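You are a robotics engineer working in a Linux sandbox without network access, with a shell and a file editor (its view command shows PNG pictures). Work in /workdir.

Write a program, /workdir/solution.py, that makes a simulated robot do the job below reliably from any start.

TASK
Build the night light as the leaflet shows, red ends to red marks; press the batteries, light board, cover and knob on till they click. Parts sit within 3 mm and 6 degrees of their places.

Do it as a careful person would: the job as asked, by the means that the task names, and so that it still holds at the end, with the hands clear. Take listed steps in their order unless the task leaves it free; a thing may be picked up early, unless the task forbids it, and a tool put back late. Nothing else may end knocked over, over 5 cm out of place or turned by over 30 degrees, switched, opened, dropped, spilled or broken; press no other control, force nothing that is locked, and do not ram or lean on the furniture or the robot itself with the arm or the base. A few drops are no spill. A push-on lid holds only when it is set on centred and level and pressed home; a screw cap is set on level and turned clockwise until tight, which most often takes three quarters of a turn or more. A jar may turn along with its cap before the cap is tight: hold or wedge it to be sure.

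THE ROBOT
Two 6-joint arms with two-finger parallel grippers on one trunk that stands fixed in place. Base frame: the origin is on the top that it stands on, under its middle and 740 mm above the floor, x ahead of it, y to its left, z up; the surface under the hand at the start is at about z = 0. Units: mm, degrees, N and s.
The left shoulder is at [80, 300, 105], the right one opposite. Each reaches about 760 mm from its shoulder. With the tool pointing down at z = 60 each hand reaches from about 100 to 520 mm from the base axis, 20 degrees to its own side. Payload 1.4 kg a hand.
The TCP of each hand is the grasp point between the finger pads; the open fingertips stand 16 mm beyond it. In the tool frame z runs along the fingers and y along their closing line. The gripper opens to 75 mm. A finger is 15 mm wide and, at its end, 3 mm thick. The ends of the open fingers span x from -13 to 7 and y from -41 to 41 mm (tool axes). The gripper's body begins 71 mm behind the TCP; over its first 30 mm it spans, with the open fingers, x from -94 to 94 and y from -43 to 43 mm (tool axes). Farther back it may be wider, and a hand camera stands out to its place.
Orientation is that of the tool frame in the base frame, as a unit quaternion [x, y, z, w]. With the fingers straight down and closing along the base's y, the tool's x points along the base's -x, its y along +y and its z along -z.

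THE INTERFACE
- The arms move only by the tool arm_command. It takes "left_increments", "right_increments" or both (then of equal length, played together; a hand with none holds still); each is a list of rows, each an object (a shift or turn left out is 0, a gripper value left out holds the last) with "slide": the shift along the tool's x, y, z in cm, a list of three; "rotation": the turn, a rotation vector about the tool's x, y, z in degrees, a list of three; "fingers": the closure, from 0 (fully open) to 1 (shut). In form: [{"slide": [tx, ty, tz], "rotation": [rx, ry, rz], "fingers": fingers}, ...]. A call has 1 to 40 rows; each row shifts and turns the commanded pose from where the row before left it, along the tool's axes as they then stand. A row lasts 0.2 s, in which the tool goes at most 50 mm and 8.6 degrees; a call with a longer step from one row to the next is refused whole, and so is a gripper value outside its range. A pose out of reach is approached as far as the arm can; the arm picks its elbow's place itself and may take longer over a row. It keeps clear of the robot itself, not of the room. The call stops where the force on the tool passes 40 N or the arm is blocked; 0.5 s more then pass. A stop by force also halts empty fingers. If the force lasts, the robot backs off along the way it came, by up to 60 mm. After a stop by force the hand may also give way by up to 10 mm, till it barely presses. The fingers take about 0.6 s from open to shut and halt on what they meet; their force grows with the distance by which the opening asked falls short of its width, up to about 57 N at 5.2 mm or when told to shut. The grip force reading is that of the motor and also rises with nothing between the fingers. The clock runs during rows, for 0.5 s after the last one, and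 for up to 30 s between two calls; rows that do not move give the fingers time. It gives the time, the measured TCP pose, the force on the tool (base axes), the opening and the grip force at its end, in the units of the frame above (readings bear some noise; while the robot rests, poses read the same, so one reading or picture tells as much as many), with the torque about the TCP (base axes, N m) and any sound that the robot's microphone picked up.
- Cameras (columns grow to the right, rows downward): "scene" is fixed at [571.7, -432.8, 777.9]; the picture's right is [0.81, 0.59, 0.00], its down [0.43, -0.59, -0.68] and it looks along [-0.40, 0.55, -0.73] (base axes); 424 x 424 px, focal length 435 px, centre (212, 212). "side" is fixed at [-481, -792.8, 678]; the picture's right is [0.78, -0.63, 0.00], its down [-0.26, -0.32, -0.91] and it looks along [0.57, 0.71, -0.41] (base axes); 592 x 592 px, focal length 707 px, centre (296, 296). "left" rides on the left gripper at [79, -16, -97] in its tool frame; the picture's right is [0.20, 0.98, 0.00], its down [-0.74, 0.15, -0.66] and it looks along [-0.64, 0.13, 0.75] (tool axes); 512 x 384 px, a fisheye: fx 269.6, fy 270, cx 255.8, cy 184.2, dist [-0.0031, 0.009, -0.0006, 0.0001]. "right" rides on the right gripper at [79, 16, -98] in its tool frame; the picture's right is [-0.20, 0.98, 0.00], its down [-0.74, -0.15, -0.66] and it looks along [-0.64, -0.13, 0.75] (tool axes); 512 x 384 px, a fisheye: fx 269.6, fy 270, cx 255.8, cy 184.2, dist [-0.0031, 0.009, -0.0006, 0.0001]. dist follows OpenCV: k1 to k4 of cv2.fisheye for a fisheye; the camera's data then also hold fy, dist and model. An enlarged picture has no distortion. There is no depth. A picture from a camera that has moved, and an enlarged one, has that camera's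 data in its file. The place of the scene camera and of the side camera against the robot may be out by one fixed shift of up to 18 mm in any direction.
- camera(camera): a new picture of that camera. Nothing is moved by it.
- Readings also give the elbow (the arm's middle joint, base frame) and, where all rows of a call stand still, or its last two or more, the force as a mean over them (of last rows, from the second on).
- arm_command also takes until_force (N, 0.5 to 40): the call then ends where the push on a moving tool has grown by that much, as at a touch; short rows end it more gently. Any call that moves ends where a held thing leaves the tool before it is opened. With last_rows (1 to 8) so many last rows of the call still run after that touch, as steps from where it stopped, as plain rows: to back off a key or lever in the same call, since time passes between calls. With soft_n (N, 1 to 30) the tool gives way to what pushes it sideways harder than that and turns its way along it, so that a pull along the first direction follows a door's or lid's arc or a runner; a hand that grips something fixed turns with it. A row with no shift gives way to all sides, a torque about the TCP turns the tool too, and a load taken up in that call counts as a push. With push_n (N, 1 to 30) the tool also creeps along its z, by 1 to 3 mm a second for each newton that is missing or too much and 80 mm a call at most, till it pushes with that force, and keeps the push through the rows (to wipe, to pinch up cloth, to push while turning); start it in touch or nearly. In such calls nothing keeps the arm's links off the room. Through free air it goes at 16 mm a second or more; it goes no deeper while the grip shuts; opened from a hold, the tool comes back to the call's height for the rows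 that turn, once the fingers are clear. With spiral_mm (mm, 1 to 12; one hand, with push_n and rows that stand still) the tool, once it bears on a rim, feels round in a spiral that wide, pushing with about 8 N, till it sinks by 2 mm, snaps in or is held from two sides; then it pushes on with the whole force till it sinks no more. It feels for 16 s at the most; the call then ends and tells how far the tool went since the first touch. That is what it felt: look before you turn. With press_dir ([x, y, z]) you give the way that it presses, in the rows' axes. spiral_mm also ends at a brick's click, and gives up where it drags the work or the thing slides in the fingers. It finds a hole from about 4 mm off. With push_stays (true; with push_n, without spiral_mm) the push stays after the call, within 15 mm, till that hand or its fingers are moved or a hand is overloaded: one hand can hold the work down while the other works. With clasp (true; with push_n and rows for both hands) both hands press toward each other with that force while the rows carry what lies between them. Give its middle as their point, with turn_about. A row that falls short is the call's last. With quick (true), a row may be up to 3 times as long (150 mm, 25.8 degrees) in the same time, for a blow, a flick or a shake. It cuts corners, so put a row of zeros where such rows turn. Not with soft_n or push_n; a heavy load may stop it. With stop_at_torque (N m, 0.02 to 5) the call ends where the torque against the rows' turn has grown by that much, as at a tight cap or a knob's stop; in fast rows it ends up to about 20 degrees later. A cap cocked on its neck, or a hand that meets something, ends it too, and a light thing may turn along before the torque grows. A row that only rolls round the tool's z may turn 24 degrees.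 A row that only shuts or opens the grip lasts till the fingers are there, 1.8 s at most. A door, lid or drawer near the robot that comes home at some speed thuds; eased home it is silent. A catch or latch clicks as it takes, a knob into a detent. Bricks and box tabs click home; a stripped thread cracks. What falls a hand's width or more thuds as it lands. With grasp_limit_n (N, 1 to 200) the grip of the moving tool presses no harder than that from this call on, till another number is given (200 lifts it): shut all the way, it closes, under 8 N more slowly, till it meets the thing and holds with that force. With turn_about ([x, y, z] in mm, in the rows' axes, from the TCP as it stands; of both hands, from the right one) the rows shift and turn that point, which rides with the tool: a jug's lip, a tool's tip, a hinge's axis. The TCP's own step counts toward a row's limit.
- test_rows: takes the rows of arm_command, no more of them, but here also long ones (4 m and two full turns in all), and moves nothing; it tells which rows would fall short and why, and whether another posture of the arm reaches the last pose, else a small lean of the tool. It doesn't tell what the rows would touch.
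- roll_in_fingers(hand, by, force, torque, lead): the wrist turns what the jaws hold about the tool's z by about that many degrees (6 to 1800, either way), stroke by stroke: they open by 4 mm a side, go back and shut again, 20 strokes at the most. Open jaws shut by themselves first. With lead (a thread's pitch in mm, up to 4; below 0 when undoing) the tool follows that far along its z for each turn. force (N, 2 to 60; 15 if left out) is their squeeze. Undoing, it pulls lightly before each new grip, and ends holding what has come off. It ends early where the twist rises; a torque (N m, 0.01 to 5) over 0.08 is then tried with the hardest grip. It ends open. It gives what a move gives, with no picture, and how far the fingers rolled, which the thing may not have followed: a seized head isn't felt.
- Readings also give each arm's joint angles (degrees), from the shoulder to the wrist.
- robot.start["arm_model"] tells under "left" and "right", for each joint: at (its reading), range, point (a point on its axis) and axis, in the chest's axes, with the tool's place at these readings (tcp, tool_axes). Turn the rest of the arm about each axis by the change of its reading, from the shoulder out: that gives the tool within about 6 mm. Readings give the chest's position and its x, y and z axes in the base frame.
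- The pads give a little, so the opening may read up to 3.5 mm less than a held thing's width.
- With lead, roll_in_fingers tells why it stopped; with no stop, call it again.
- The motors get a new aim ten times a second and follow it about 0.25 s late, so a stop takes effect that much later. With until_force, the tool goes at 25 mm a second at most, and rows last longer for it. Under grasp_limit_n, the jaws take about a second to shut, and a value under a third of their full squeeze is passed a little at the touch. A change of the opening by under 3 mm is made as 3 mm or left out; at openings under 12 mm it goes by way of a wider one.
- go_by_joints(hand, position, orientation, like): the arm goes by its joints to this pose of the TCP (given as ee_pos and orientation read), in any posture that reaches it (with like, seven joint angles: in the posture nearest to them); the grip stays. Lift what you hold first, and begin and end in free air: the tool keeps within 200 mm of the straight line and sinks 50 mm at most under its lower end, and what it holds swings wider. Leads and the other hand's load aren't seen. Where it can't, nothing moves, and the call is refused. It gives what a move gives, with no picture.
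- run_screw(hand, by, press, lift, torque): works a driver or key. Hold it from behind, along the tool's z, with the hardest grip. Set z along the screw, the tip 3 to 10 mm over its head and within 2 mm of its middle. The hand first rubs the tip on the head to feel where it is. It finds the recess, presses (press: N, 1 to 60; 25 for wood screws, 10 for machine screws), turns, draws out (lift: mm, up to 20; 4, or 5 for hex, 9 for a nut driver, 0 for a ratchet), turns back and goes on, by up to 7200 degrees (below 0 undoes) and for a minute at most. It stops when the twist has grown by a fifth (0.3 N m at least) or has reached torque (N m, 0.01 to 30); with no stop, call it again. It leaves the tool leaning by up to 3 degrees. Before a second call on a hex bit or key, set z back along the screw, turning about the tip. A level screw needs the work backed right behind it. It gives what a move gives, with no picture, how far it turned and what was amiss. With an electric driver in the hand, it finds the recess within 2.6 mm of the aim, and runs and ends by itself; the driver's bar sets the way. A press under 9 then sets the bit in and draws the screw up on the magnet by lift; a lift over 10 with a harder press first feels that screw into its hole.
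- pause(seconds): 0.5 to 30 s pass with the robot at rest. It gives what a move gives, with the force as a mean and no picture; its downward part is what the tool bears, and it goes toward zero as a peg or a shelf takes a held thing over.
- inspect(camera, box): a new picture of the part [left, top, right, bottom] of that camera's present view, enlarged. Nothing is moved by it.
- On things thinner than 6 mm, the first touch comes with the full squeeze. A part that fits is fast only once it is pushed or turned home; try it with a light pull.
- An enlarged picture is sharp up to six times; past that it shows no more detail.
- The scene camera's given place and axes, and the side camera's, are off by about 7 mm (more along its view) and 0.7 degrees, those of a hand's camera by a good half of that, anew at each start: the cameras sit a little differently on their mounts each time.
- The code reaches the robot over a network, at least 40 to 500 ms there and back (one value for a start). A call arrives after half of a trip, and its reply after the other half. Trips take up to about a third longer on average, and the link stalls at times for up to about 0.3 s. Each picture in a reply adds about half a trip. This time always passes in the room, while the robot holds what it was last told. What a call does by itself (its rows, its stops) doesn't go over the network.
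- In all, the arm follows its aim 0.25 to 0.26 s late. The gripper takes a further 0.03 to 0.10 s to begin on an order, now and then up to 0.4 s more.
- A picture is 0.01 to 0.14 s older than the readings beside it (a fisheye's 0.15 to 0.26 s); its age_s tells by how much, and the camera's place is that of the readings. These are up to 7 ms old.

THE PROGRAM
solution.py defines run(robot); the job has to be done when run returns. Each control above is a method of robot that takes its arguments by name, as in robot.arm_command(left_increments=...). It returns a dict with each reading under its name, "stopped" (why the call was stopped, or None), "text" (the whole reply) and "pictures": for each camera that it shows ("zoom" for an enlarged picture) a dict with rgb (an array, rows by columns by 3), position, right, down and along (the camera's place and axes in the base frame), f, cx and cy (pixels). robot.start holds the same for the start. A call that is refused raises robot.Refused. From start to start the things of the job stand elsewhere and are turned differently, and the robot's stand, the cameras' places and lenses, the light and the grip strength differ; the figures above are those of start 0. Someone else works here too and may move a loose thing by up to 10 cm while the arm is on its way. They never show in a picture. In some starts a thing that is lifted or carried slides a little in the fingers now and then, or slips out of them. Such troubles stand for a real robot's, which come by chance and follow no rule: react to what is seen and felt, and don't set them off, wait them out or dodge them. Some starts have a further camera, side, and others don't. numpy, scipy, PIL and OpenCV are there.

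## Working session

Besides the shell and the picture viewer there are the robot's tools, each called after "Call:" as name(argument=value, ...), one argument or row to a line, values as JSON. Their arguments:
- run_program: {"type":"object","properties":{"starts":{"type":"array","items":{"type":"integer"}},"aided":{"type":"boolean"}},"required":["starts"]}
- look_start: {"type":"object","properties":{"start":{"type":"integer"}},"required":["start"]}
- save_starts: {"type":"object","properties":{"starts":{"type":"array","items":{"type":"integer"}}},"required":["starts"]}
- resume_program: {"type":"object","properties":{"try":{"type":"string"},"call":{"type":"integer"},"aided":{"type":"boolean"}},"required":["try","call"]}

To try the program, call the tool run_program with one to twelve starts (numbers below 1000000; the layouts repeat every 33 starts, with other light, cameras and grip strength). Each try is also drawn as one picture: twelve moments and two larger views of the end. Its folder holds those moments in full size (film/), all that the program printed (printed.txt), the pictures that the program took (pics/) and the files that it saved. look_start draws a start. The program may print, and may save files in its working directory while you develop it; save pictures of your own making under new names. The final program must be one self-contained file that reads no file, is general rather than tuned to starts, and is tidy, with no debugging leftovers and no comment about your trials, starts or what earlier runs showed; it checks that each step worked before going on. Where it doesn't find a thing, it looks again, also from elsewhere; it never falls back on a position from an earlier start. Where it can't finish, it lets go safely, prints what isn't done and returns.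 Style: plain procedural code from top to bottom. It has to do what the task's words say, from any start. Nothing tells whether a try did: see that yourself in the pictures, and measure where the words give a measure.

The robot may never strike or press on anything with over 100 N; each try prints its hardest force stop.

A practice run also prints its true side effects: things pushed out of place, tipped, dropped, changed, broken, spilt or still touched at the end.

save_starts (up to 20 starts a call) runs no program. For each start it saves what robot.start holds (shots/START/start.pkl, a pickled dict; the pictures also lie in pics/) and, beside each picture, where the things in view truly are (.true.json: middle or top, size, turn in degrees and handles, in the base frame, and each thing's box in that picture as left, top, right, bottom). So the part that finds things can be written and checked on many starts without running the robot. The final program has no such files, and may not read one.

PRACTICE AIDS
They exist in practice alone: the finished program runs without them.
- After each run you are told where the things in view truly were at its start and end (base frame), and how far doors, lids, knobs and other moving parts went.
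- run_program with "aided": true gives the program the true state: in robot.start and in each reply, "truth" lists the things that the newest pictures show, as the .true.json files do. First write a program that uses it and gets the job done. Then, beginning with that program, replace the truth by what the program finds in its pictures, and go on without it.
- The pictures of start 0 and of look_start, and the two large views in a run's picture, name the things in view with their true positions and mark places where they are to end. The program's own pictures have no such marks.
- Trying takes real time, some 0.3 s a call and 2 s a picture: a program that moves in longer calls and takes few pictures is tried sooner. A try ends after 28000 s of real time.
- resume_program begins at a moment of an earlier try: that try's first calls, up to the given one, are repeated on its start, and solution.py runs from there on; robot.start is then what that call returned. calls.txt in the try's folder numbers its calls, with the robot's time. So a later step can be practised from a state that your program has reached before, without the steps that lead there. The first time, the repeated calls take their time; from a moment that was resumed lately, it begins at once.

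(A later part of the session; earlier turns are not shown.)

```bash
cd /workdir; cat lib/70*
```

```text
# ---------------------------------------------------------------- handling the parts

# How far over its seat a part first meets what it goes onto, and how far over it it rests until it is pressed.
RIM = {**{name: 13 for name in BATTERIES}, "board": 4, "cover": 17, "knob": 12, **{name: 13.5 for name in PANELS}}
REST = {**{name: 5 for name in BATTERIES}, "board": 2, "cover": 1.5, "knob": 2, **{name: 0 for name in PANELS}}
ASIDES = ((0, 0), (0, 0), (0, 1.3), (0, -1.3), (1.5, 0.7), (-1.5, -0.7))


def ways_in(name):
    """The ways by which a part can come down, best first: lists of poses against its place.

    Of a panel's tab one corner goes in first and is drawn to the slot's end, so that the other cannot miss."""
    if name not in PANELS:
        return [shift(z=(RIM[name] + 2.5, REST[name] - 3))]
    x, tilt = np.array([(-5, -5, 7, 6, 0), (6, 6, 6, 2, 0)])
    return [shift(way * x, 0, (21, 11.5, 11.5, 6.5, -3)) @ turn(Y, way * tilt) for way in (1, -1)] + [shift(z=(16.5, 6.5, -3))]


def joints_for(job, hand, tool):
    return true_joints(arm_errors(job, hand), tool, hand)


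def go(job, hand, tool, opening=None):
    """Travel to a true pose of the tool."""
    q = joints_for(job, hand, tool)
    if joint_room(q) < 0 or not (park(job, OTHER[hand]) and travel(job, hand, q, opening)):
        raise Setback("the " + hand + " hand found no way")


def look_again(job, hand, name):
    """Look for a thing from elsewhere. If it is not there, it counts as lost."""
    anchor = anchor_of(job, name)[0]
    if not look_at(job, hand, anchor, 230, camera_pose(job, hand)[:3, 3]):
        lose(job, anchor)
        raise Setback("the " + anchor + " is not where it was")


def approach(job, hand, name, hover, opening=None):
    """Bring the hand to the pose that hover() gives, and look at the thing from there."""
    go(job, hand, hover(), opening)
    if not observe(job, hand, name):
        look_again(job, hand, name)
        go(job, hand, hover(), opening)
    miss = gap(tool_pose(job, hand), hover())
    if length(miss[:3]) > 12 or length(miss[3:]) > 8:
        raise Setback("the " + name + " has moved")
    if length(miss[:3]) > 4:
        glide(job, hand, hover())
        observe(job, hand, name)


def unsure(job, hand, name, tool):
    """Whether a thing's place against the hand is known too roughly to go near it."""
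    _, slopes = predict(job, hand, name, job["state"], joints_for(job, hand, tool))
    return np.trace((slopes @ job["doubt"] @ slopes.T)[:3, :3]) > 6 ** 2


def grasp(job, name, pick):
    """Bring the fingers round a part and shut them on it."""
    hand, grip, anchor = pick["hand"], pick["grip"], anchor_of(job, name)[0]
    arm, opening = job["arms"][hand], min(75, grip["width"] + PLAY["take"] + 2)

    def tool_at(out):
        return shift(*out * pick["out"] + pick["lift"] * UP) @ thing_pose(job, name) @ pick["turn"] @ grip["tool"]

    if unsure(job, hand, anchor, tool_at(0)):
        park(job, OTHER[hand])
        look_again(job, hand, anchor)
    approach(job, hand, anchor, lambda: tool_at(RISE[name]), opening)
    if joint_room(joints_for(job, hand, tool_at(0))) < 0:
        raise Setback("the " + name + " is out of this hand's reach")
    glide(job, hand, tool_at(0), 6)
    settle(job, hand, tool_at(0), 1.2, tries=3)
    if length(gap(tool_pose(job, hand), tool_at(0))[:3]) < 4:
        set_fingers(job, hand, 0)
    SAY(job, 'closed', name, arm["opening"], gap(tool_pose(job, hand), tool_at(0)))
    if not max(grip["width"] - 4, 2) < arm["opening"] < grip["width"] + 2:
        set_fingers(job, hand, opening)
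        glide(job, hand, tool_at(RISE[name]), 6)
        lose(job, name)
        raise Setback("the fingers missed the " + name)
    arm.update(holds=name, width=grip["width"], meant=inv(grip["tool"]), fits=grip["fits"], direct=pick["direct"])
    arm["grip"] = between_pads(inv(tool_pose(job, hand)) @ thing_pose(job, name) @ pick["turn"], arm["meant"])


def take(job, name):
    """Grasp a part where it lies and lift it."""
    pick = best_pick(job, name, thing_pose(job, name), rate_place(job, name))
    SAY(job, '=====', name, pick["hand"], 'score %.0f' % pick["score"], pick["direct"], 'out', pick["grip"]["out"], 'pitch %.0f' % np.degrees(np.arccos(-pick["grip"]["tool"][:3, 2] @ pick["grip"]["out"])))
    KEEP(job, 'pick ' + name)
    if pick["score"] < UNFIT / 2:
        raise Trouble("no hand can take the " + name)
    grasp(job, name, pick)
    forget(job, name)
    glide(job, pick["hand"], shift(z=RISE[name]) @ tool_pose(job, pick["hand"]), 6)
    observe_held(job, pick["hand"])


def release(job, hand, way=UP):
    """Take the load off the part, open the fingers and draw them away."""
    arm = job["arms"][hand]
    glide(job, hand, tool_pose(job, hand), 2, free=False)
    away = shift(*np.outer(way, np.arange(0, RISE[arm["holds"]] + 11, 5.0))) @ tool_pose(job, hand)
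    arm["holds"] = None
    set_fingers(job, hand, min(75, max(13, arm["width"] + 8)))
    glide(job, hand, away[max(np.flatnonzero(joint_room(joints_for(job, hand, away)) > 0), default=-3)], 8)


def lay_down(job, hand):
    """Lay the held part on the table, where it can be taken in a better way."""
    arm = job["arms"][hand]
    name, (T, like) = arm["holds"], choose_halt(job, hand)
    if T is None:
        raise Setback("there is no spot to lay down the " + name)
    SAY(job, 'halt', name, T[:3, 3])
    go(job, hand, shift(z=RISE[name]) @ T @ like @ inv(arm["grip"]))
    observe_held(job, hand)
    glide(job, hand, shift(z=6) @ T @ like @ inv(arm["grip"]), 6)
    glide(job, hand, shift(z=-3) @ T @ like @ inv(arm["grip"]), 2, free=False)
    release(job, hand)
    expect(job, name, T, lying_doubt(name, 3, 4))
    observe(job, hand, name)


def hand_over(job, giver):
    """Pass the held panel to the other hand."""
    arm, taker = job["arms"][giver], OTHER[giver]
    name, (joints, pick) = arm["holds"], choose_meeting(job, giver)
    if joints is None or not (park(job, taker) and travel(job, giver, joints)):
        raise Setback("the hands found no place to meet")
    SAY(job, '===== handover', name, taker, 'score %.0f' % pick["score"], pick["direct"], 'out', pick["grip"]["out"])
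    observe_held(job, giver)
    expect(job, name, held_pose(job, giver), spread(5, 2))
    try:
        grasp(job, name, pick)
        release(job, giver, -tool_pose(job, giver)[:3, 2])
    finally:
        keeper = giver if arm["holds"] else taker
        expect(job, name, held_pose(job, keeper), spread(5, 2))
        park(job, OTHER[keeper])
        forget(job, name)
    observe_held(job, taker)


def press(job, hand):
    """Press the held part down harder and harder, till it clicks."""
    arm = job["arms"][hand]
    start, clicks = arm["aim"], job["clicks"]
    for force in range(6, 37, 5):
        aim = start + yielding(job, hand, np.array([0, 0, -force]), arm["grip"][:3, 3])
        if send(job, hand, np.vstack([np.linspace(arm["aim"], aim, 5)[1:]] + [aim] * 3)) or job["clicks"] > clicks:
            break
    SAY(job, '  pressed', force, job["clicks"] > clicks)
    send(job, hand, np.linspace(arm["aim"], start, 6)[1:])


def look_past_cover(job, hand, hover):
    """The cover hides the base below it, so look at the base from either side first."""
    room, balls = surroundings(job, hand, parked=True), arm_balls(job, hand)
    sides = joints_for(job, hand, shift(z=10) @ hover @ shift(y=(105, -105)))
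    sides = sides[(joint_room(sides) > 2) & (clearance(job, hand, sides, balls, room) > 8)]
    park(job, OTHER[hand])
    if not any([travel(job, hand, q) and observe(job, hand, "base") for q in sides]):
        look_again(job, hand, "base")


def lower(job, hand, seat, way):
    """Lower the held part along a way to its seat, a pose, and press it home. Tells whether it sits there."""
    arm, clicks = job["arms"][hand], job["clicks"]
    name = arm["holds"]

    def height():
        return (inv(seat) @ held_pose(job, hand))[2, 3]

    for step in way:
        glide(job, hand, seat @ step @ inv(arm["grip"]), 2, free=False)
        SAY(job, 'down', name, gap(seat, held_pose(job, hand)), arm["force"])
        if height() > step[2, 3] + 3.5:
            break
    if name in PANELS and height() < 7:
        return True
    if name not in PANELS and height() < REST[name] + 3 and job["clicks"] <= clicks:
        press(job, hand)
    if job["clicks"] <= clicks:
        low = tool_pose(job, hand)
        glide(job, hand, shift(z=max(RIM[name] + 4 - height(), 4)) @ low, 3, free=False)
        if job["clicks"] > clicks:
            glide(job, hand, low, 2, free=False)
    return job["clicks"] > clicks


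def insert(job, hand, holder, place):
    """Bring the held part to a place on the holder. Tells whether it sits there; then the hand has let go of it."""
    arm = job["arms"][hand]
    name, (score, like) = arm["holds"], rate_held(job, hand, thing_pose(job, holder) @ place, "fit")
    if score < UNFIT / 2:
        return False

    def tool_at(offset):
        return thing_pose(job, holder) @ place @ offset @ like @ inv(arm["grip"])

    def merit(way):
        q = joints_for(job, hand, tool_at(way))
        free = clearance(job, hand, q, hand_balls(hand, arm["opening"])[30:], surroundings(job, hand))
        return min(joint_room(q).min(), free.min(), 8) + 2 * (len(way) > 3) * (joint_room(q).min() > 0)

    hover = shift(z=RISE[name])
    if unsure(job, hand, holder, tool_at(hover)):
        park(job, OTHER[hand])
        look_again(job, hand, holder)
    if name == "cover":
        look_past_cover(job, hand, tool_at(hover))
        go(job, hand, tool_at(hover))
    else:
        approach(job, hand, holder, lambda: tool_at(hover))
    for aside in ASIDES:
        observe_held(job, hand)
        way = shift(*aside) @ max(ways_in(name), key=merit)
        if joint_room(joints_for(job, hand, tool_at(way))).min() < -1:
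            break
        glide(job, hand, tool_at(way[0]), 5)
        if name != "cover":
            observe(job, hand, holder)
        settle(job, hand, tool_at(way[0]), 0.6, arm["grip"][:3, 3])
        SAY(job, 'try', name, holder, aside, len(way))
        if lower(job, hand, thing_pose(job, holder) @ place, way[1:] @ like):
            release(job, hand)
            job["fitted"][name] = holder, place @ like if name in PANELS else place
            loosen(job, holder, 0.5, 0.4)
            return True
        loosen(job, holder, 0.7, 0.5)
    glide(job, hand, shift(z=RISE[name] - RIM[name]) @ tool_pose(job, hand), 5)
    return False


def regrip(job, hand):
    """Get out of a grip that does not serve: by way of the table, the rack or the other hand."""
    arm = job["arms"][hand]
    name, arm["direct"] = arm["holds"], False
    if name not in PANELS:
        lay_down(job, hand)
        return
    if arm["fits"] and "rack" in job["anchors"]:
        pick = best_pick(job, name, thing_pose(job, "rack") @ RACKED[name][1], rate_place(job, name))
        if pick["direct"] and insert(job, hand, *RACKED[name]):
            return
    hand_over(job, hand)


def let_go(job, hand):
    """Put down what the hand holds: on a free spot or in the rack, else gently on whatever is right below."""
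    arm = job["arms"][hand]
    name = arm["holds"]
    try:
        if name not in PANELS and PLACES[name][0] in thing_poses(job):
            lay_down(job, hand)
        elif name in PANELS and arm["fits"] and "rack" in job["anchors"]:
            insert(job, hand, *RACKED[name])
    except Setback as setback:
        print("While putting down:", setback)
    if arm["holds"]:
        lowest = apply(held_pose(job, hand), MODELS[name]["points"])[:, 2].min()
        glide(job, hand, shift(z=-lowest) @ tool_pose(job, hand), 4, free=False, until_force=8)
        release(job, hand)


def join_lamp(job):
    """With the cover on, the lamp is known by the cover."""
    T, down = thing_pose(job, "cover"), inv(PLACES["cover"][1])
    inside_parts = {name: ("cover", down @ place) for name, (holder, place) in job["fitted"].items() if holder == "base"}
    del job["anchors"]["base"]
    job["fitted"].update(inside_parts, base=("cover", down))
    expect(job, "cover", T, spread((4, 4, 0.5), (0.3, 0.3, 2)))


def find_lost(job):
    """Search again for whatever has gone missing and is still needed."""
    held = [arm["holds"] for arm in job["arms"].values()]
    needless = ["rest"] if any(holder == "rack" for holder, _ in job["fitted"].values()) else ["rest", "rack"]
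    for name in MODELS:
        if name not in (*job["anchors"], *job["fitted"], *held, *needless) and not search(job, [name], job["last seen"].get(name)):
            raise Trouble("the " + name + " was not found")


def confirm(job, hand, name):
    """See that a part is at its place, if need be from elsewhere."""
    if not (observe(job, hand, name) or any(look_at(job, hand, name, 230, camera_pose(job, hand)[:3, 3]) for _ in range(3))):
        lose(job, name)
        raise Setback("the " + name + " is not seen at its place")


def fit_part(job, name):
    """Bring a part to its place, with a change of grip where one does not serve for both ends."""
    for _ in range(24):
        try:
            find_lost(job)
            hand = next((hand for hand, arm in job["arms"].items() if arm["holds"]), None)
            if hand is None:
                take(job, name)
            elif job["arms"][hand]["direct"] and insert(job, hand, *PLACES[name]):
                if name == "cover":
                    join_lamp(job)
                confirm(job, hand, name)
                return
            else:
                regrip(job, hand)
        except (Setback, job["robot"].Refused) as setback:
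            print("Trying again:", setback)
            SAY(job, 'SETBACK', setback)
    raise Trouble("the " + name + " could not be fitted")
```

```bash
cd /workdir; cat devlib/exp5.py; cat devlib/wrap.py; cat lib.py; cat build.sh; cat said.py; cat calls.py
```

```text
# ---------------------------------------------------------------- drop harness (practice only): panels only, each let fall once
DROP = {'armed': None, 'from': None, 'after': 0}
plain_send = send
def send(job, hand, joints, opening=None, **options):
    arm = job['arms'][hand]
    if arm['holds'] and arm['holds'] == DROP['armed']:
        joints = np.array(joints)
        P = frames(np.vstack([arm['aim'], joints]), hand)[-1][:, :3, 3]
        gone = np.cumsum(length(np.diff(P, axis=0)))
        if gone[-1] > DROP['after']:
            k = int(np.argmax(gone > DROP['after'])); name = arm['holds']; DROP['armed'] = None
            if k: plain_send(job, hand, joints[:k])
            arm['holds'] = None
            rest = joints[k:k + 3]
            plain_send(job, hand, rest, 14)
            job['last seen'][name] = held_pose(job, hand)[:3, 3]
            SAY(job, 'DROPPED', name, held_pose(job, hand)[:3, 3])
            raise Setback('test drop')
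        DROP['after'] -= gone[-1]
    return plain_send(job, hand, joints, opening, **options)
def run(robot):
    job = begin(robot)
    rnd = np.random.default_rng(int(abs(robot.start['left_ee_pos'][0] * 1000 + robot.start['right_ee_pos'][2] * 77)))
    for hand in SIDE:
        raise_hand(job, hand); find_mount(job, hand)
    survey(job)
    KEEP(job, 'surveyed')
    for name in PANELS:
        DROP.update(armed=name, after=rnd.uniform(15, 150))
        try:
            fit_part(job, name); print('fitted', name)
        except Trouble as trouble:
            print('Stopped:', trouble); SAY(job, 'TROUBLE', trouble); KEEP(job, 'trouble')
            for hand, arm in job['arms'].items():
                if arm['holds']: let_go(job, hand)
            break
    for hand in SIDE: park(job, hand)


# ---------------------------------------------------------------- development wrapper
import pickle, time, traceback, sys
np.set_printoptions(precision=1, suppress=True, linewidth=200)
TRUE = {'lamp base': 'base', 'slotted cover': 'cover', 'panel rack': 'rack', 'light board': 'board', 'battery': 'first battery', 'dimmer knob': 'knob', 'battery rest': 'rest', 'leaflet': 'leaflet', **{p + ' panel': p for p in PANELS}}
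SAID = open('said.txt', 'w')
DEV = {'n': 0, 'traces': []}
def true_pose(t):
    return shift(*t['centre'][:2], t['foot_top_z'][0] + (7.1 if t['name'] == 'battery' else 0)) @ turn(Z, t['yaw'])
class Logged:
    def __init__(self, robot):
        self.r = robot; self.log = []; self.start = robot.start; self.Refused = robot.Refused; self.calls = 0; self.last = robot.start
        self.log.append(('start', {}, self.strip(robot.start), 0))
    def strip(self, r):
        d = {k: v for k, v in r.items() if k != 'pictures'}
        d['pictures'] = {k: {a: b for a, b in p.items() if a != 'rgb'} for k, p in r.get('pictures', {}).items()}
        return d
    def __getattr__(self, name):
        f = getattr(self.r, name)
        def call(**kw):
            t = time.time()
            r = f(**kw)
            self.calls += 1; self.last = r
            self.log.append((name, kw, self.strip(r), time.time() - t))
            return r
        return call
def SAY(job, *a, only=True):
    if not only: return
    r = job['robot']
    t = [e[2]['time_s'] for e in r.log[-8:] if 'time_s' in e[2]]
    print('[%d %.0fs]' % (r.calls, t[-1] if t else -1), *a, file=SAID, flush=True)
def overlay(pic, model, poses, others):
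    im = cv2.cvtColor(np.ascontiguousarray(pic['rgb']), cv2.COLOR_RGB2BGR)
    for T, c in poses:
        try:
            s = outline_samples(pic, model, T, others, 6.0)
            for u, v in project(pic, apply(T, s['P'])): cv2.circle(im, (int(round(u * 8)), int(round(v * 8))), 6, c, -1, cv2.LINE_AA, 3)
        except Exception: pass
    return im
def TRACE(job, tag, model, pic, T, fit, others, label):
    DEV['n'] += 1
    SAY(job, '  #%d %s %s share %.2f n %d odd %.0f moved' % (DEV['n'], tag, label, fit['share'], fit['count'], fit.get('oddness', -1)), gap(T, fit['pose']))
    im = overlay(pic, model, [(T, (255, 0, 255)), (fit['pose'], (0, 255, 0))], others)
    cv2.putText(im, '%d %s %s %.2f' % (DEV['n'], tag, label, fit['share']), (4, 16), 0, 0.55, (0, 255, 255), 2)
    cv2.imwrite('t%03d.jpg' % DEV['n'], im, [cv2.IMWRITE_JPEG_QUALITY, 80])
    DEV['traces'].append({'n': DEV['n'], 'call': job['robot'].calls, 'tag': tag, 'name': label, 'T': T, 'fit': fit, 'q': {h: a['q'] for h, a in job['arms'].items()},
                          'mount': {h: a['mount'] for h, a in job['arms'].items()}, 'tone': pic['tone'],
                          'others': [(next((k for k, m in MODELS.items() if m is o), 'hand'), P) for o, P in others],
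                          'opening': {h: a['opening'] for h, a in job['arms'].items()}})
def KEEP(job, tag):
    DEV.setdefault('jobs', {})[(job['robot'].calls, tag)] = pickle.dumps({k: ({h: {a: ({x: y for x, y in b.items() if isinstance(x, str) and x not in ('rgb', 'feature', 'balanced')} if a == 'lens' else b) for a, b in arm.items()} for h, arm in v.items()} if k == 'arms' else v) for k, v in job.items() if k not in ('robot', 'fixed')})
real_run = run
def run(robot):
    r = Logged(robot); t = time.process_time()
    try:
        real_run(r)
    except Exception:
        traceback.print_exc(file=sys.stdout)
    finally:
        print('calls', r.calls, 'cpu %.0f' % (time.process_time() - t))
        pickle.dump({'log': r.log, **DEV}, open('log.pkl', 'wb'))
import json, glob, pickle, os, sys, time
for _f in sorted(glob.glob('/workdir/lib/*.py')): exec(compile(open(_f).read(), _f, 'exec'))
from mont import mont
np.set_printoptions(precision=2, suppress=True, linewidth=220)
TRUE = {'lamp base': 'base', 'slotted cover': 'cover', 'panel rack': 'rack', 'light board': 'board', 'battery': 'first battery', 'battery2': 'second battery', 'dimmer knob': 'knob', 'battery rest': 'rest', 'leaflet': 'leaflet', **{p + ' panel': p for p in PANELS}}
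def true_pose(t):
    return shift(*t['centre'][:2], t['foot_top_z'][0] + (7.1 if t['name'] == 'battery' else 0)) @ turn(Z, t['yaw'])
def layout(s):
    th = {}
    for f in sorted(glob.glob(f'/workdir/shots/{s % 33}/pics/*.true.json')):
        for t in json.load(open(f))['things']:
            k = t['name']
            if k == 'battery' and 'battery' in th and np.hypot(*(np.array(th['battery']['centre']) - t['centre'])[:2]) > 10: k = 'battery2'
            th[k] = t
    return {TRUE[k]: true_pose(t) for k, t in th.items()}
def SAY(job, *a, only=True): print(*a) if only else None
def TRACE(*a): pass
def KEEP(*a): pass
def load_job(run, tag):
    L = pickle.load(open(f'/workdir/runs/{run}/log.pkl', 'rb'))
    key = [k for k in L['jobs'] if tag == k[0] or tag == k[1]][0]
    return pickle.loads(L['jobs'][key]), L
_LOGS = {}
def load_trace(run, n):
    """the trace n of a run with its picture"""
    if run not in _LOGS: _LOGS[run] = pickle.load(open(f'/workdir/runs/{run}/log.pkl', 'rb'))
    L = _LOGS[run]
    t = [t for t in L['traces'] if t['n'] == n][0]
    k = sum(e[0] == 'inspect' for e in L['log'][:t['call'] + 1])
    f = sorted(glob.glob(f'/workdir/runs/{run}/pics/*_zoom.png'))[k - 1]
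    hand = L['log'][t['call']][1]['camera']
    p = dict(L['log'][t['call']][2]['pictures']['zoom'], rgb=cv2.imread(f)[..., ::-1])
    pic = prepare(p, t['tone'])
    pic['hand'] = model_of(hand_solids(t['opening'][hand])), inv(t['mount'][hand])
    others = [pic['hand'] if k == 'hand' else (MODELS[k], P) for k, P in t['others']]
    return t, pic, others, hand
def overlay(pic, model, poses, others):
    im = cv2.cvtColor(np.ascontiguousarray(pic['rgb']), cv2.COLOR_RGB2BGR)
    for T, c in poses:
        s = outline_samples(pic, model, T, others, 6.0)
        for u, v in project(pic, apply(T, s['P'])): cv2.circle(im, (int(round(u * 8)), int(round(v * 8))), 6, c, -1, cv2.LINE_AA, 3)
    return im
#!/bin/bash
# build.sh dev [extra.py]  |  build.sh final
cd /workdir
if [ "$1" = final ]; then cat lib/*.py | grep -v -E '^\s*(TRACE|SAY|KEEP)\(' | cat -s > /tmp/s.py; python3 - <<'PY'
import re
s=''.join(open(f).read() for f in sorted(__import__('glob').glob('/workdir/lib/*.py')))
s=re.sub(r'^[ ]*(TRACE|SAY|KEEP)\(.*\n','',s,flags=re.M)
open('/workdir/solution.py','w').write(s.rstrip()+'\n')
PY
else cat lib/*.py $2 devlib/wrap.py > solution.py; fi
python3 -m py_compile solution.py && wc -l solution.py
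import re,sys,glob,numpy as np
def traces(run):
    for l in open(run+'/said.txt'):
        m=re.match(r'\[(\d+) (\d+)s\]\s+#(\d+) (.*) share (\S+) n (\d+) odd (\S+) moved \[(.*)\]',l)
        if m: yield dict(call=int(m[1]),t=int(m[2]),n=int(m[3]),tag=m[4],share=float(m[5]),count=int(m[6]),odd=float(m[7]),mv=np.array(m[8].split(),float),line=l.rstrip())
if __name__=='__main__':
    for run in sorted(glob.glob('runs/'+sys.argv[1])):
        for t in traces(run):
            if t['tag'].startswith('held') and t['share']>0.6 and np.linalg.norm(t['mv'][:3])>2.5: print(run[5:],t['line'])
import pickle,sys,numpy as np
np.set_printoptions(precision=1, suppress=True, linewidth=200)
d=pickle.load(open('runs/%s/log.pkl'%sys.argv[1],'rb'))
h=sys.argv[2]
for i in range(int(sys.argv[3]),int(sys.argv[4])+1):
    n,kw,r,t=d['log'][i]
    if h+'_ee_pos' in r and n=='arm_command':
        print(i,'%.1f'%r['time_s'],np.array(r[h+'_ee_pos']),'F',np.array(r.get(h+'_mean force',r[h+'_force'])),'op',r[h+'_opening'],r[h+'_gripper_force'],r.get('heard'),r['stopped'])
    else: print(i,n)
```

```bash
cd /workdir; ls runs/017_start0 | head -30; grep -v "^.*mark \|leaflet" runs/017_start0/said.txt | cut -c1-190 | sed -n 1,140p
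```

```text
calls.txt
film
film.png
log.pkl
pics
printed.txt
said.txt
solution.py
t001.jpg
t002.jpg
t003.jpg
t004.jpg
t005.jpg
t006.jpg
t007.jpg
t008.jpg
t009.jpg
t010.jpg
t011.jpg
t012.jpg
t013.jpg
t014.jpg
t015.jpg
t016.jpg
t017.jpg
t018.jpg
t019.jpg
t020.jpg
t021.jpg
t022.jpg
[4 7s]   #1 mount hand share 0.99 n 130 odd -1 moved [ 0.1  0.5  7.6  0.1 -0.  -0.2]
[6 9s]   #2 mount hand share 1.00 n 153 odd -1 moved [-0.1 -0.   0.1 -0.   0.  -0. ]
[8 12s]   #3 mount hand share 1.00 n 80 odd -1 moved [ 0.2  0.  -0.3  0.  -0.  -0. ]
[12 20s]   #4 mount hand share 1.00 n 112 odd -1 moved [-3.8 -4.2  4.4  0.4  0.3 -0.3]
[14 22s]   #5 mount hand share 1.00 n 160 odd -1 moved [-0.  -0.   0.2  0.   0.  -0.1]
[16 24s]   #6 mount hand share 1.00 n 86 odd -1 moved [ 0.1  0.  -0.2 -0.  -0.  -0. ]
[21 32s]   #7 found 0.48 True base share 0.87 n 352 odd 1 moved [-0.4 -2.9  4.2  1.5 -3.1 11.7]
[22 32s]   #8 found 0.65 True cover share 1.00 n 314 odd 0 moved [  0.5  -0.5  -1.    0.3   0.2 -12.8]
[23 32s]   #9 found 0.22 False first battery share 0.30 n 30 odd -1 moved [ 3.9  1.9 -5.1  0.3 -2.4 13.7]
[24 32s]   #10 found 0.20 False first battery share 0.33 n 31 odd -1 moved [-1.   0.1 -4.1  0.  -1.1  1.5]
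[25 32s]   #11 found 0.23 False second battery share 0.28 n 27 odd -1 moved [ 3.8  1.9 -4.9 -0.  -2.2 13.8]
[26 32s]   #12 found 0.20 False second battery share 0.26 n 25 odd -1 moved [13.7  3.7  1.1  0.   1.   6.7]
[28 -1s]   #13 found 0.25 False knob share 0.37 n 16 odd -1 moved [-17.8 -32.9   3.8  -0.4  -0.1   0.7]
[32 52s]   #14 found 0.73 True rack share 0.90 n 356 odd 1 moved [  4.9 -26.4  10.5  -0.5  -2.5 -19.8]
[33 52s]   #15 found 0.87 True first battery share 0.89 n 87 odd 5 moved [  0.8  14.1 -12.9  -0.9   4.7 -15.5]
[34 52s]   #16 found 0.47 True board share 0.91 n 127 odd 4 moved [ 0.   1.1  1.4  0.8 -1.2 -6. ]
[35 52s]   #17 found 0.81 True knob share 0.91 n 69 odd 2 moved [-0.7 -0.4  2.8  0.  -0.8  4.5]
[46 92s]   #18 found 0.80 True second battery share 0.96 n 53 odd 2 moved [-8.4 -1.4 -6.8  0.4 -0.1  5.9]
[50 103s]   #19 found 0.50 False rest share 0.38 n 28 odd -1 moved [-12.7  -7.5 -15.9  -0.5  -2.3 -10.3]
[56 120s]   #20 found 0.24 False rest share 0.30 n 17 odd -1 moved [  0.3   1.2  -0.4  -0.6  -0.3 -12.1]
[61 136s]   #21 found 0.86 True rest share 0.90 n 91 odd 2 moved [ -6.2 -13.8   9.8   1.4   0.7   9.4]
[65 147s] ===== wave left score 140 True out [0. 0. 1.] pitch 0
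[67 152s]   #22 observe rack share 0.64 n 239 odd 7 moved [-0.1  1.1  1.1  1.5 -0.5 -0.1]
[69 161s]   #23 observe rack share 0.95 n 181 odd 8 moved [-0.9  3.3  1.2 -1.2  0.1  0.1]
[71 163s]   #24 observe rack share 0.96 n 190 odd 1 moved [-0.  -0.1  0.  -0.4  0.1  0. ]
[73 168s] closed wave 3.4 [-0.4  0.9 -0.4 -0.1 -0.4 -0.1]
[75 170s]   #25 held wave share 0.99 n 68 odd -1 moved [ 0.3 -0.1 -0.5 -0.2 -0.2  0. ]
[77 174s] DROPPED wave [150.8 -81.8 124.3]
[77 174s] SETBACK test drop
[80 184s]   panel wave [(0.09, array([  68., -180.,   18.]), array([-0.7,  0.7,  0.2])), (0.05, array([  11., -172.,   26.]), array([-0.1,  0.3,  0.9])), (0.08, array([  61., -187.,   20.]),
[85 197s]   panel wave [(0.05, array([130., -74.,  80.]), array([ 0.8, -0.6,  0.1])), (0.05, array([  68., -182.,   36.]), array([-0.6,  0.7,  0.3])), (0.05, array([  98., -153.,   77.]), ar
[88 208s]   panel wave [(0.23, array([ 124., -164.,  120.]), array([-0.7,  0.7,  0.2])), (0.22, array([  34., -165.,   10.]), array([-0.4,  0.7,  0.7])), (0.17, array([  58., -199.,   73.]),
[89 208s]   #26 found 0.71 True wave share 0.99 n 104 odd 1 moved [-26.3  11.3  46.3   2.4 -16.3   4.1]
[91 213s]   #27 observe wave share 1.00 n 107 odd 3 moved [ 1.2  2.  -1.8  0.6  1.1 -0.8]
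[91 213s] ===== wave left score -177 False out [ 0.  0. -1.] pitch 0
[94 225s]   #28 observe wave share 0.99 n 78 odd 1 moved [-1.7 -6.9 -2.9 -0.2 -0.1  1.2]
[96 231s]   #29 observe wave share 0.88 n 99 odd 7 moved [-0.   0.4  1.2 -1.2  0.9  0.3]
[98 233s]   #30 observe wave share 0.86 n 107 odd 8 moved [-0.8 -1.  -0.2 -0.5  0.7  0. ]
[102 240s]     unsettled [-2.2  0.3 -2.8 -0.1 -0.2 -0. ]
[103 242s] closed wave 3.4 [-1.2 -0.  -0.5 -0.  -0.   0.1]
[105 244s]   #31 held wave share 0.90 n 61 odd -1 moved [ 0.1 -0.  -1.9 -0.1  0.1 -0.1]
[106 257s] ===== handover wave right score 130 True out [0. 0. 1.]
[107 257s]   #32 held wave share 0.49 n 36 odd -1 moved [ 0.2 -0.1 -0.5 -0.  -0.1 -0.1]
[107 257s]   #33 held wave share 0.47 n 31 odd -1 moved [-1.3  0.4  1.4 -0.  -4.   0.4]
[109 263s]   #34 observe wave share 0.90 n 99 odd 1 moved [ 2.4 -0.4 10.9 -0.1 -1.1 -0.4]
[111 269s]   #35 observe wave share 0.84 n 108 odd 1 moved [-2.1 -2.1  1.4 -0.4  0.1  0.6]
[113 271s]   #36 observe wave share 0.82 n 94 odd 12 moved [ 1.5  0.6  1.4 -0.  -0.4  0.3]
[115 275s] closed wave 3.1 [-0.3  0.6 -0.5  0.  -0.1 -0.1]
[120 288s]   #37 held wave share 0.97 n 87 odd -1 moved [-0.2 -0.3 -0.9 -0.4 -0.3  0. ]
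[122 296s]   #38 observe cover share 1.00 n 223 odd 6 moved [ 1.5  1.6  3.8 -0.4  1.1 -0.3]
[124 298s]   #39 observe cover share 0.96 n 210 odd 2 moved [ 0.5 -0.1 -0.5 -0.2  0.2 -0. ]
[125 298s]   #40 held wave share 0.99 n 73 odd -1 moved [-1.4 -0.2 -1.1 -0.3  0.9  0. ]
[127 301s]   #41 observe cover share 0.97 n 192 odd 1 moved [ 0.2  0.7  0.3  0.1  0.2 -0.1]
[132 309s]     unsettled [ 1.1 -0.5 -0.5  0.2 -0.1  0.3]
[132 309s] try wave cover (0, 0) 5
[133 311s] down wave [  -5.2   -1.    10.4   -9.2   -0.2 -179.6] [2.9 2.1 0.9]
[134 314s] down wave [   5.4    1.5   11.2   -9.6    0.4 -179.6] [2.6 3.  0.4]
[135 316s] down wave [   4.6    0.3    9.9   -3.7    1.1 -179.9] [-0.8 -0.4  0.1]
[136 318s] down wave [   0.3   -0.5    0.6   -0.4    0.4 -179.7] [-1.6 -1.8 -0.2]
[140 323s]   #42 observe wave share 0.99 n 98 odd 3 moved [-1.2  0.3 -1.4  0.  -0.1  0.3]
[140 323s] ===== hill left score 130 True out [0. 0. 1.] pitch 10
[143 338s]   #43 observe rack share 0.71 n 171 odd 2 moved [ 0.1  1.2  0.5  0.1  0.2 -0.1]
[145 340s]   #44 observe rack share 0.75 n 187 odd 1 moved [-0.1  0.3 -0.2  0.   0.2 -0. ]
[149 347s]     unsettled [-1.1  0.9 -1.7 -0.  -0.2 -0.1]
[150 348s] closed hill 3.1 [-0.7  1.5  0.4 -0.1 -0.2  0.1]
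[152 350s]   #45 held hill share 0.95 n 59 odd -1 moved [ 0.4 -0.2  0.2 -0.  -0.7 -0.1]
[155 356s] DROPPED hill [225.3 -64.5 129.7]
[155 356s] SETBACK test drop
[158 367s]   panel hill [(0.1, array([231., -91.,   2.]), array([ 1. , -0.3, -0. ])), (0.01, array([ 243., -176.,   14.]), array([0.9, 0.2, 0.3])), (-0.0, array([ 244., -179.,   -3.]), array
[160 371s]   panel hill [(0.32, array([ 198., -144.,   61.]), array([ 0.7, -0.5,  0.5])), (0.26, array([ 201., -161.,   72.]), array([ 0.9, -0.1,  0.3])), (0.27, array([211., -91., 109.]), a
[161 371s]   #46 found 0.71 False hill share 0.36 n 43 odd -1 moved [ 1.6  0.2 -2.1 -0.6 -1.2  0.9]
[163 377s]   panel hill [(0.28, array([229., -96.,  78.]), array([ 1. , -0.2,  0. ])), (0.34, array([228., -94.,   2.]), array([-1. ,  0.3,  0.1])), (0.34, array([230., -93.,   0.]), array([
[164 377s]   #47 found 0.75 True hill share 0.99 n 106 odd 0 moved [ 0.2  0.1  3.3 -3.3 -1.   0.1]
[166 382s]   #48 observe hill share 0.98 n 94 odd 0 moved [-0.2 -0.  -0.  -0.  -0.1 -0.2]
[166 382s] ===== hill left score 130 True out [0. 0. 1.] pitch 10
[169 393s]   #49 observe hill share 0.77 n 79 odd 4 moved [ 2.5  1.6  0.6 -0.3  0.6  0.3]
[171 396s]   #50 observe hill share 0.94 n 77 odd 1 moved [ 0.4  0.4  0.9 -0.1  0.4 -0.1]
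[174 401s] closed hill 3.1 [ 0.3 -0.1  1.   0.1  0.2  0.2]
[176 403s]   #51 held hill share 0.85 n 56 odd -1 moved [-0.4 -0.1 -0.4 -0.2  0.4  0. ]
[178 412s]   #52 observe cover share 1.00 n 188 odd 2 moved [-0.4  0.6 -1.8  0.1 -0.2  0.2]
[179 412s]   #53 held hill share 0.98 n 62 odd -1 moved [ 0.3  0.1  1.   0.  -1.   0.1]
[181 416s]   #54 observe cover share 1.00 n 203 odd 6 moved [-1.2  1.  -0.8 -0.  -0.1  0.3]
[184 420s] try hill cover (0, 0) 5
[185 423s] down hill [ 5.5  0.3 12.9  0.1 -6.2  0.1] [ 0.8 -0.7  0.3]
[186 425s] down hill [-4.1  2.1 13.9  0.2 -6.4 -0.1] [ 1.9 -1.5  0.6]
[187 427s] down hill [-3.3  0.7 10.6  0.1 -2.7 -0.4] [-0.9  0.9 -0.6]
[189 429s]   #55 held hill share 0.97 n 61 odd -1 moved [ 0.2  0.1 -0.1  0.  -0.1  0. ]
[191 431s]   #56 observe cover share 0.99 n 193 odd 26 moved [-4.5  2.3  0.2  0.1 -0.2  0.4]
[196 439s]     unsettled [ 0.1  0.7  0.4 -0.2  0.2  0.1]
[196 439s] try hill cover (0, 0) 5
[197 441s] down hill [ 5.6 -0.9 11.4 -0.1 -6.1 -0.1] [ 2.  -0.7  1.5]
[198 444s] down hill [-4.8  1.  12.2  0.1 -6.2 -0. ] [ 2.  -1.8  0.3]
[199 446s] down hill [-3.8 -0.7  9.   0.2 -2.5 -0.2] [-1.9  1.2 -1.7]
[200 448s] down hill [-0.9 -0.9  1.1 -0.  -0.1 -0.2] [0.8 0.3 2. ]
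[204 453s]   #57 observe hill share 0.88 n 71 odd 4 moved [-2.9 -0.3 -0.3 -0.4  0.  -0.2]
[204 453s] ===== mountain left score 123 True out [0. 0. 1.] pitch 20
[206 458s]   #58 observe rack share 0.77 n 197 odd 6 moved [ 2.1 -0.7 -0.4 -0.   0.3 -0.1]
[209 464s] closed mountain 3.1 [ 0.2 -0.4  0.2 -0.1  0.1 -0.4]
[211 466s]   #59 held mountain share 0.83 n 68 odd -1 moved [-0.6  0.  -0.5  0.  -0.7  0.1]
[213 470s] DROPPED mountain [274.1 -61.5 155.3]
[213 470s] SETBACK test drop
[216 479s]   panel mountain [(0.45, array([ 219., -151.,   58.]), array([-0.6, -0.1,  0.8])), (0.45, array([ 218., -151.,   59.]), array([-0.6, -0.2,  0.8])), (0.43, array([ 225., -170.,   2
[219 483s]   panel mountain [(0.65, array([ 224., -136.,   37.]), array([ 0.4, -0.5,  0.8])), (0.61, array([ 160., -172.,   50.]), array([ 0.5, -0.2,  0.8])), (0.6, array([ 135., -141.,   22
[222 487s]   panel mountain [(0.4, array([ 189., -201.,   52.]), array([-0.8, -0.3,  0.6])), (0.44, array([ 215., -160.,   58.]), array([1. , 0.1, 0.2])), (0.41, array([ 188., -119.,   83.])
[225 492s]   panel mountain [(0.73, array([ 236., -136.,   26.]), array([-0.1, -0.3,  0.9])), (0.73, array([ 236., -135.,   27.]), array([-0.1, -0.3,  0.9])), (0.72, array([ 235., -134.,   2
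[226 492s]   #60 found 0.90 True mountain share 0.96 n 126 odd 0 moved [-2.1 -6.8  5.9  0.7  0.6  4.3]
[228 497s]   #61 observe mountain share 0.91 n 164 odd 3 moved [ 0.9  0.3  0.8 -1.2  0.1  0.4]
[228 497s] ===== mountain right score -202 False out [ 0. -1.  0.] pitch 20
[230 503s]   #62 observe mountain share 1.00 n 167 odd 9 moved [ 0.  -0.1  0.5 -1.6 -0.1 -0.3]
[232 507s] closed mountain 58.8 [ 0.1  0.  -0.7  0.1  0.1 -0.1]
[234 509s]   #63 held mountain share 0.96 n 195 odd -1 moved [0.  0.1 0.4 0.6 0.1 0.2]
[235 520s] ===== handover mountain left score 138 True out [0. 0. 1.]
[236 520s]   #64 held mountain share 0.99 n 198 odd -1 moved [0.1 0.2 0.1 0.2 0.1 0.2]
[238 526s]   #65 observe mountain share 0.65 n 65 odd 0 moved [-0.7 -0.3 -0.8 -0.1  0.3  0.2]
[240 534s]   #66 observe mountain share 0.79 n 117 odd 1 moved [ 1.3  0.7  1.2  0.4 -0.4  0.3]
[244 541s] closed mountain 3.4 [ 0.1  0.  -0.6 -0.  -0.  -0.1]
[249 551s]   #67 held mountain share 0.77 n 82 odd -1 moved [-0.   0.1 -0.6  0.1  0.   0.2]
[251 559s]   #68 observe cover share 0.99 n 161 odd 5 moved [-2.3  1.6  0.2  0.2 -0.1 -0. ]
[253 561s]   #69 observe cover share 0.99 n 150 odd 9 moved [-1.7  1.3  0.1  0.1 -0.1  0.2]
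[254 561s]   #70 held mountain share 0.74 n 79 odd -1 moved [-0.1  0.1  1.2  0.2 -0.3  0.1]
[256 564s]   #71 observe cover share 1.00 n 138 odd 6 moved [-1.9  0.9  0.   0.1 -0.1  0.1]
[261 572s]     unsettled [ 0.  -0.4 -0.7  0.2 -0.   0.2]
[261 572s] try mountain cover (0, 0) 5
[262 574s] down mountain [ 4.2 -0.5 12.8 -0.2 -5.8 -0. ] [ 1.6 -0.6  0.8]
[263 577s] down mountain [-2.9  0.4 13.7  0.1 -6.5 -0.4] [ 2.6 -2.3  0.9]
[264 579s] down mountain [-1.8 -0.8 10.4  0.2 -2.8 -0.3] [-2.7  1.4 -0.4]
[266 581s]   #72 held mountain share 0.63 n 61 odd -1 moved [ 0.1 -0.1 -0.4  0.1  0.1  0. ]
[266 581s]   #73 held mountain share 0.63 n 61 odd -1 moved [ 0.1 -0.1 -0.4  0.1  0.1  0. ]
[268 583s]   #74 observe cover share 1.00 n 144 odd 8 moved [-2.9  0.6  0.5 -0.1 -0.2  0.3]
[273 591s]     unsettled [ 1.  -0.1  0.5 -0.1  0.1 -0.3]
[273 591s] try mountain cover (0, 0) 5
[274 593s] down mountain [ 5.1 -0.7 11.3 -0.1 -6.  -0.2] [ 1.  -0.3  1.1]
[275 596s] down mountain [-2.8 -0.2 10.8 -0.1 -6.6 -0.4] [ 2.  -1.6  0.6]
[276 598s] down mountain [-1.7 -1.1  7.6  0.1 -2.9 -0.4] [-0.3  0.5  0.1]
[277 600s] down mountain [-0.2 -1.8 -0.1 -0.  -0.6 -0.1] [-3.   2.3 -0.2]
[281 605s]   #75 observe mountain share 0.69 n 70 odd 2 moved [-1.7 -0.6 -0.2 -0.2 -0.3 -0.1]
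[281 605s] ===== sun left score 125 True out [0. 0. 1.] pitch 30
[284 613s]   MOVED? rack 38.3971263202537
[284 613s]   #76 observe rack share 0.68 n 133 odd 31 moved [0.1 0.2 2.2 1.8 0.4 0.5]
[286 615s]   #77 observe rack share 0.71 n 141 odd 22 moved [-2.3  1.7  1.2  1.2  0.6  0.4]
```

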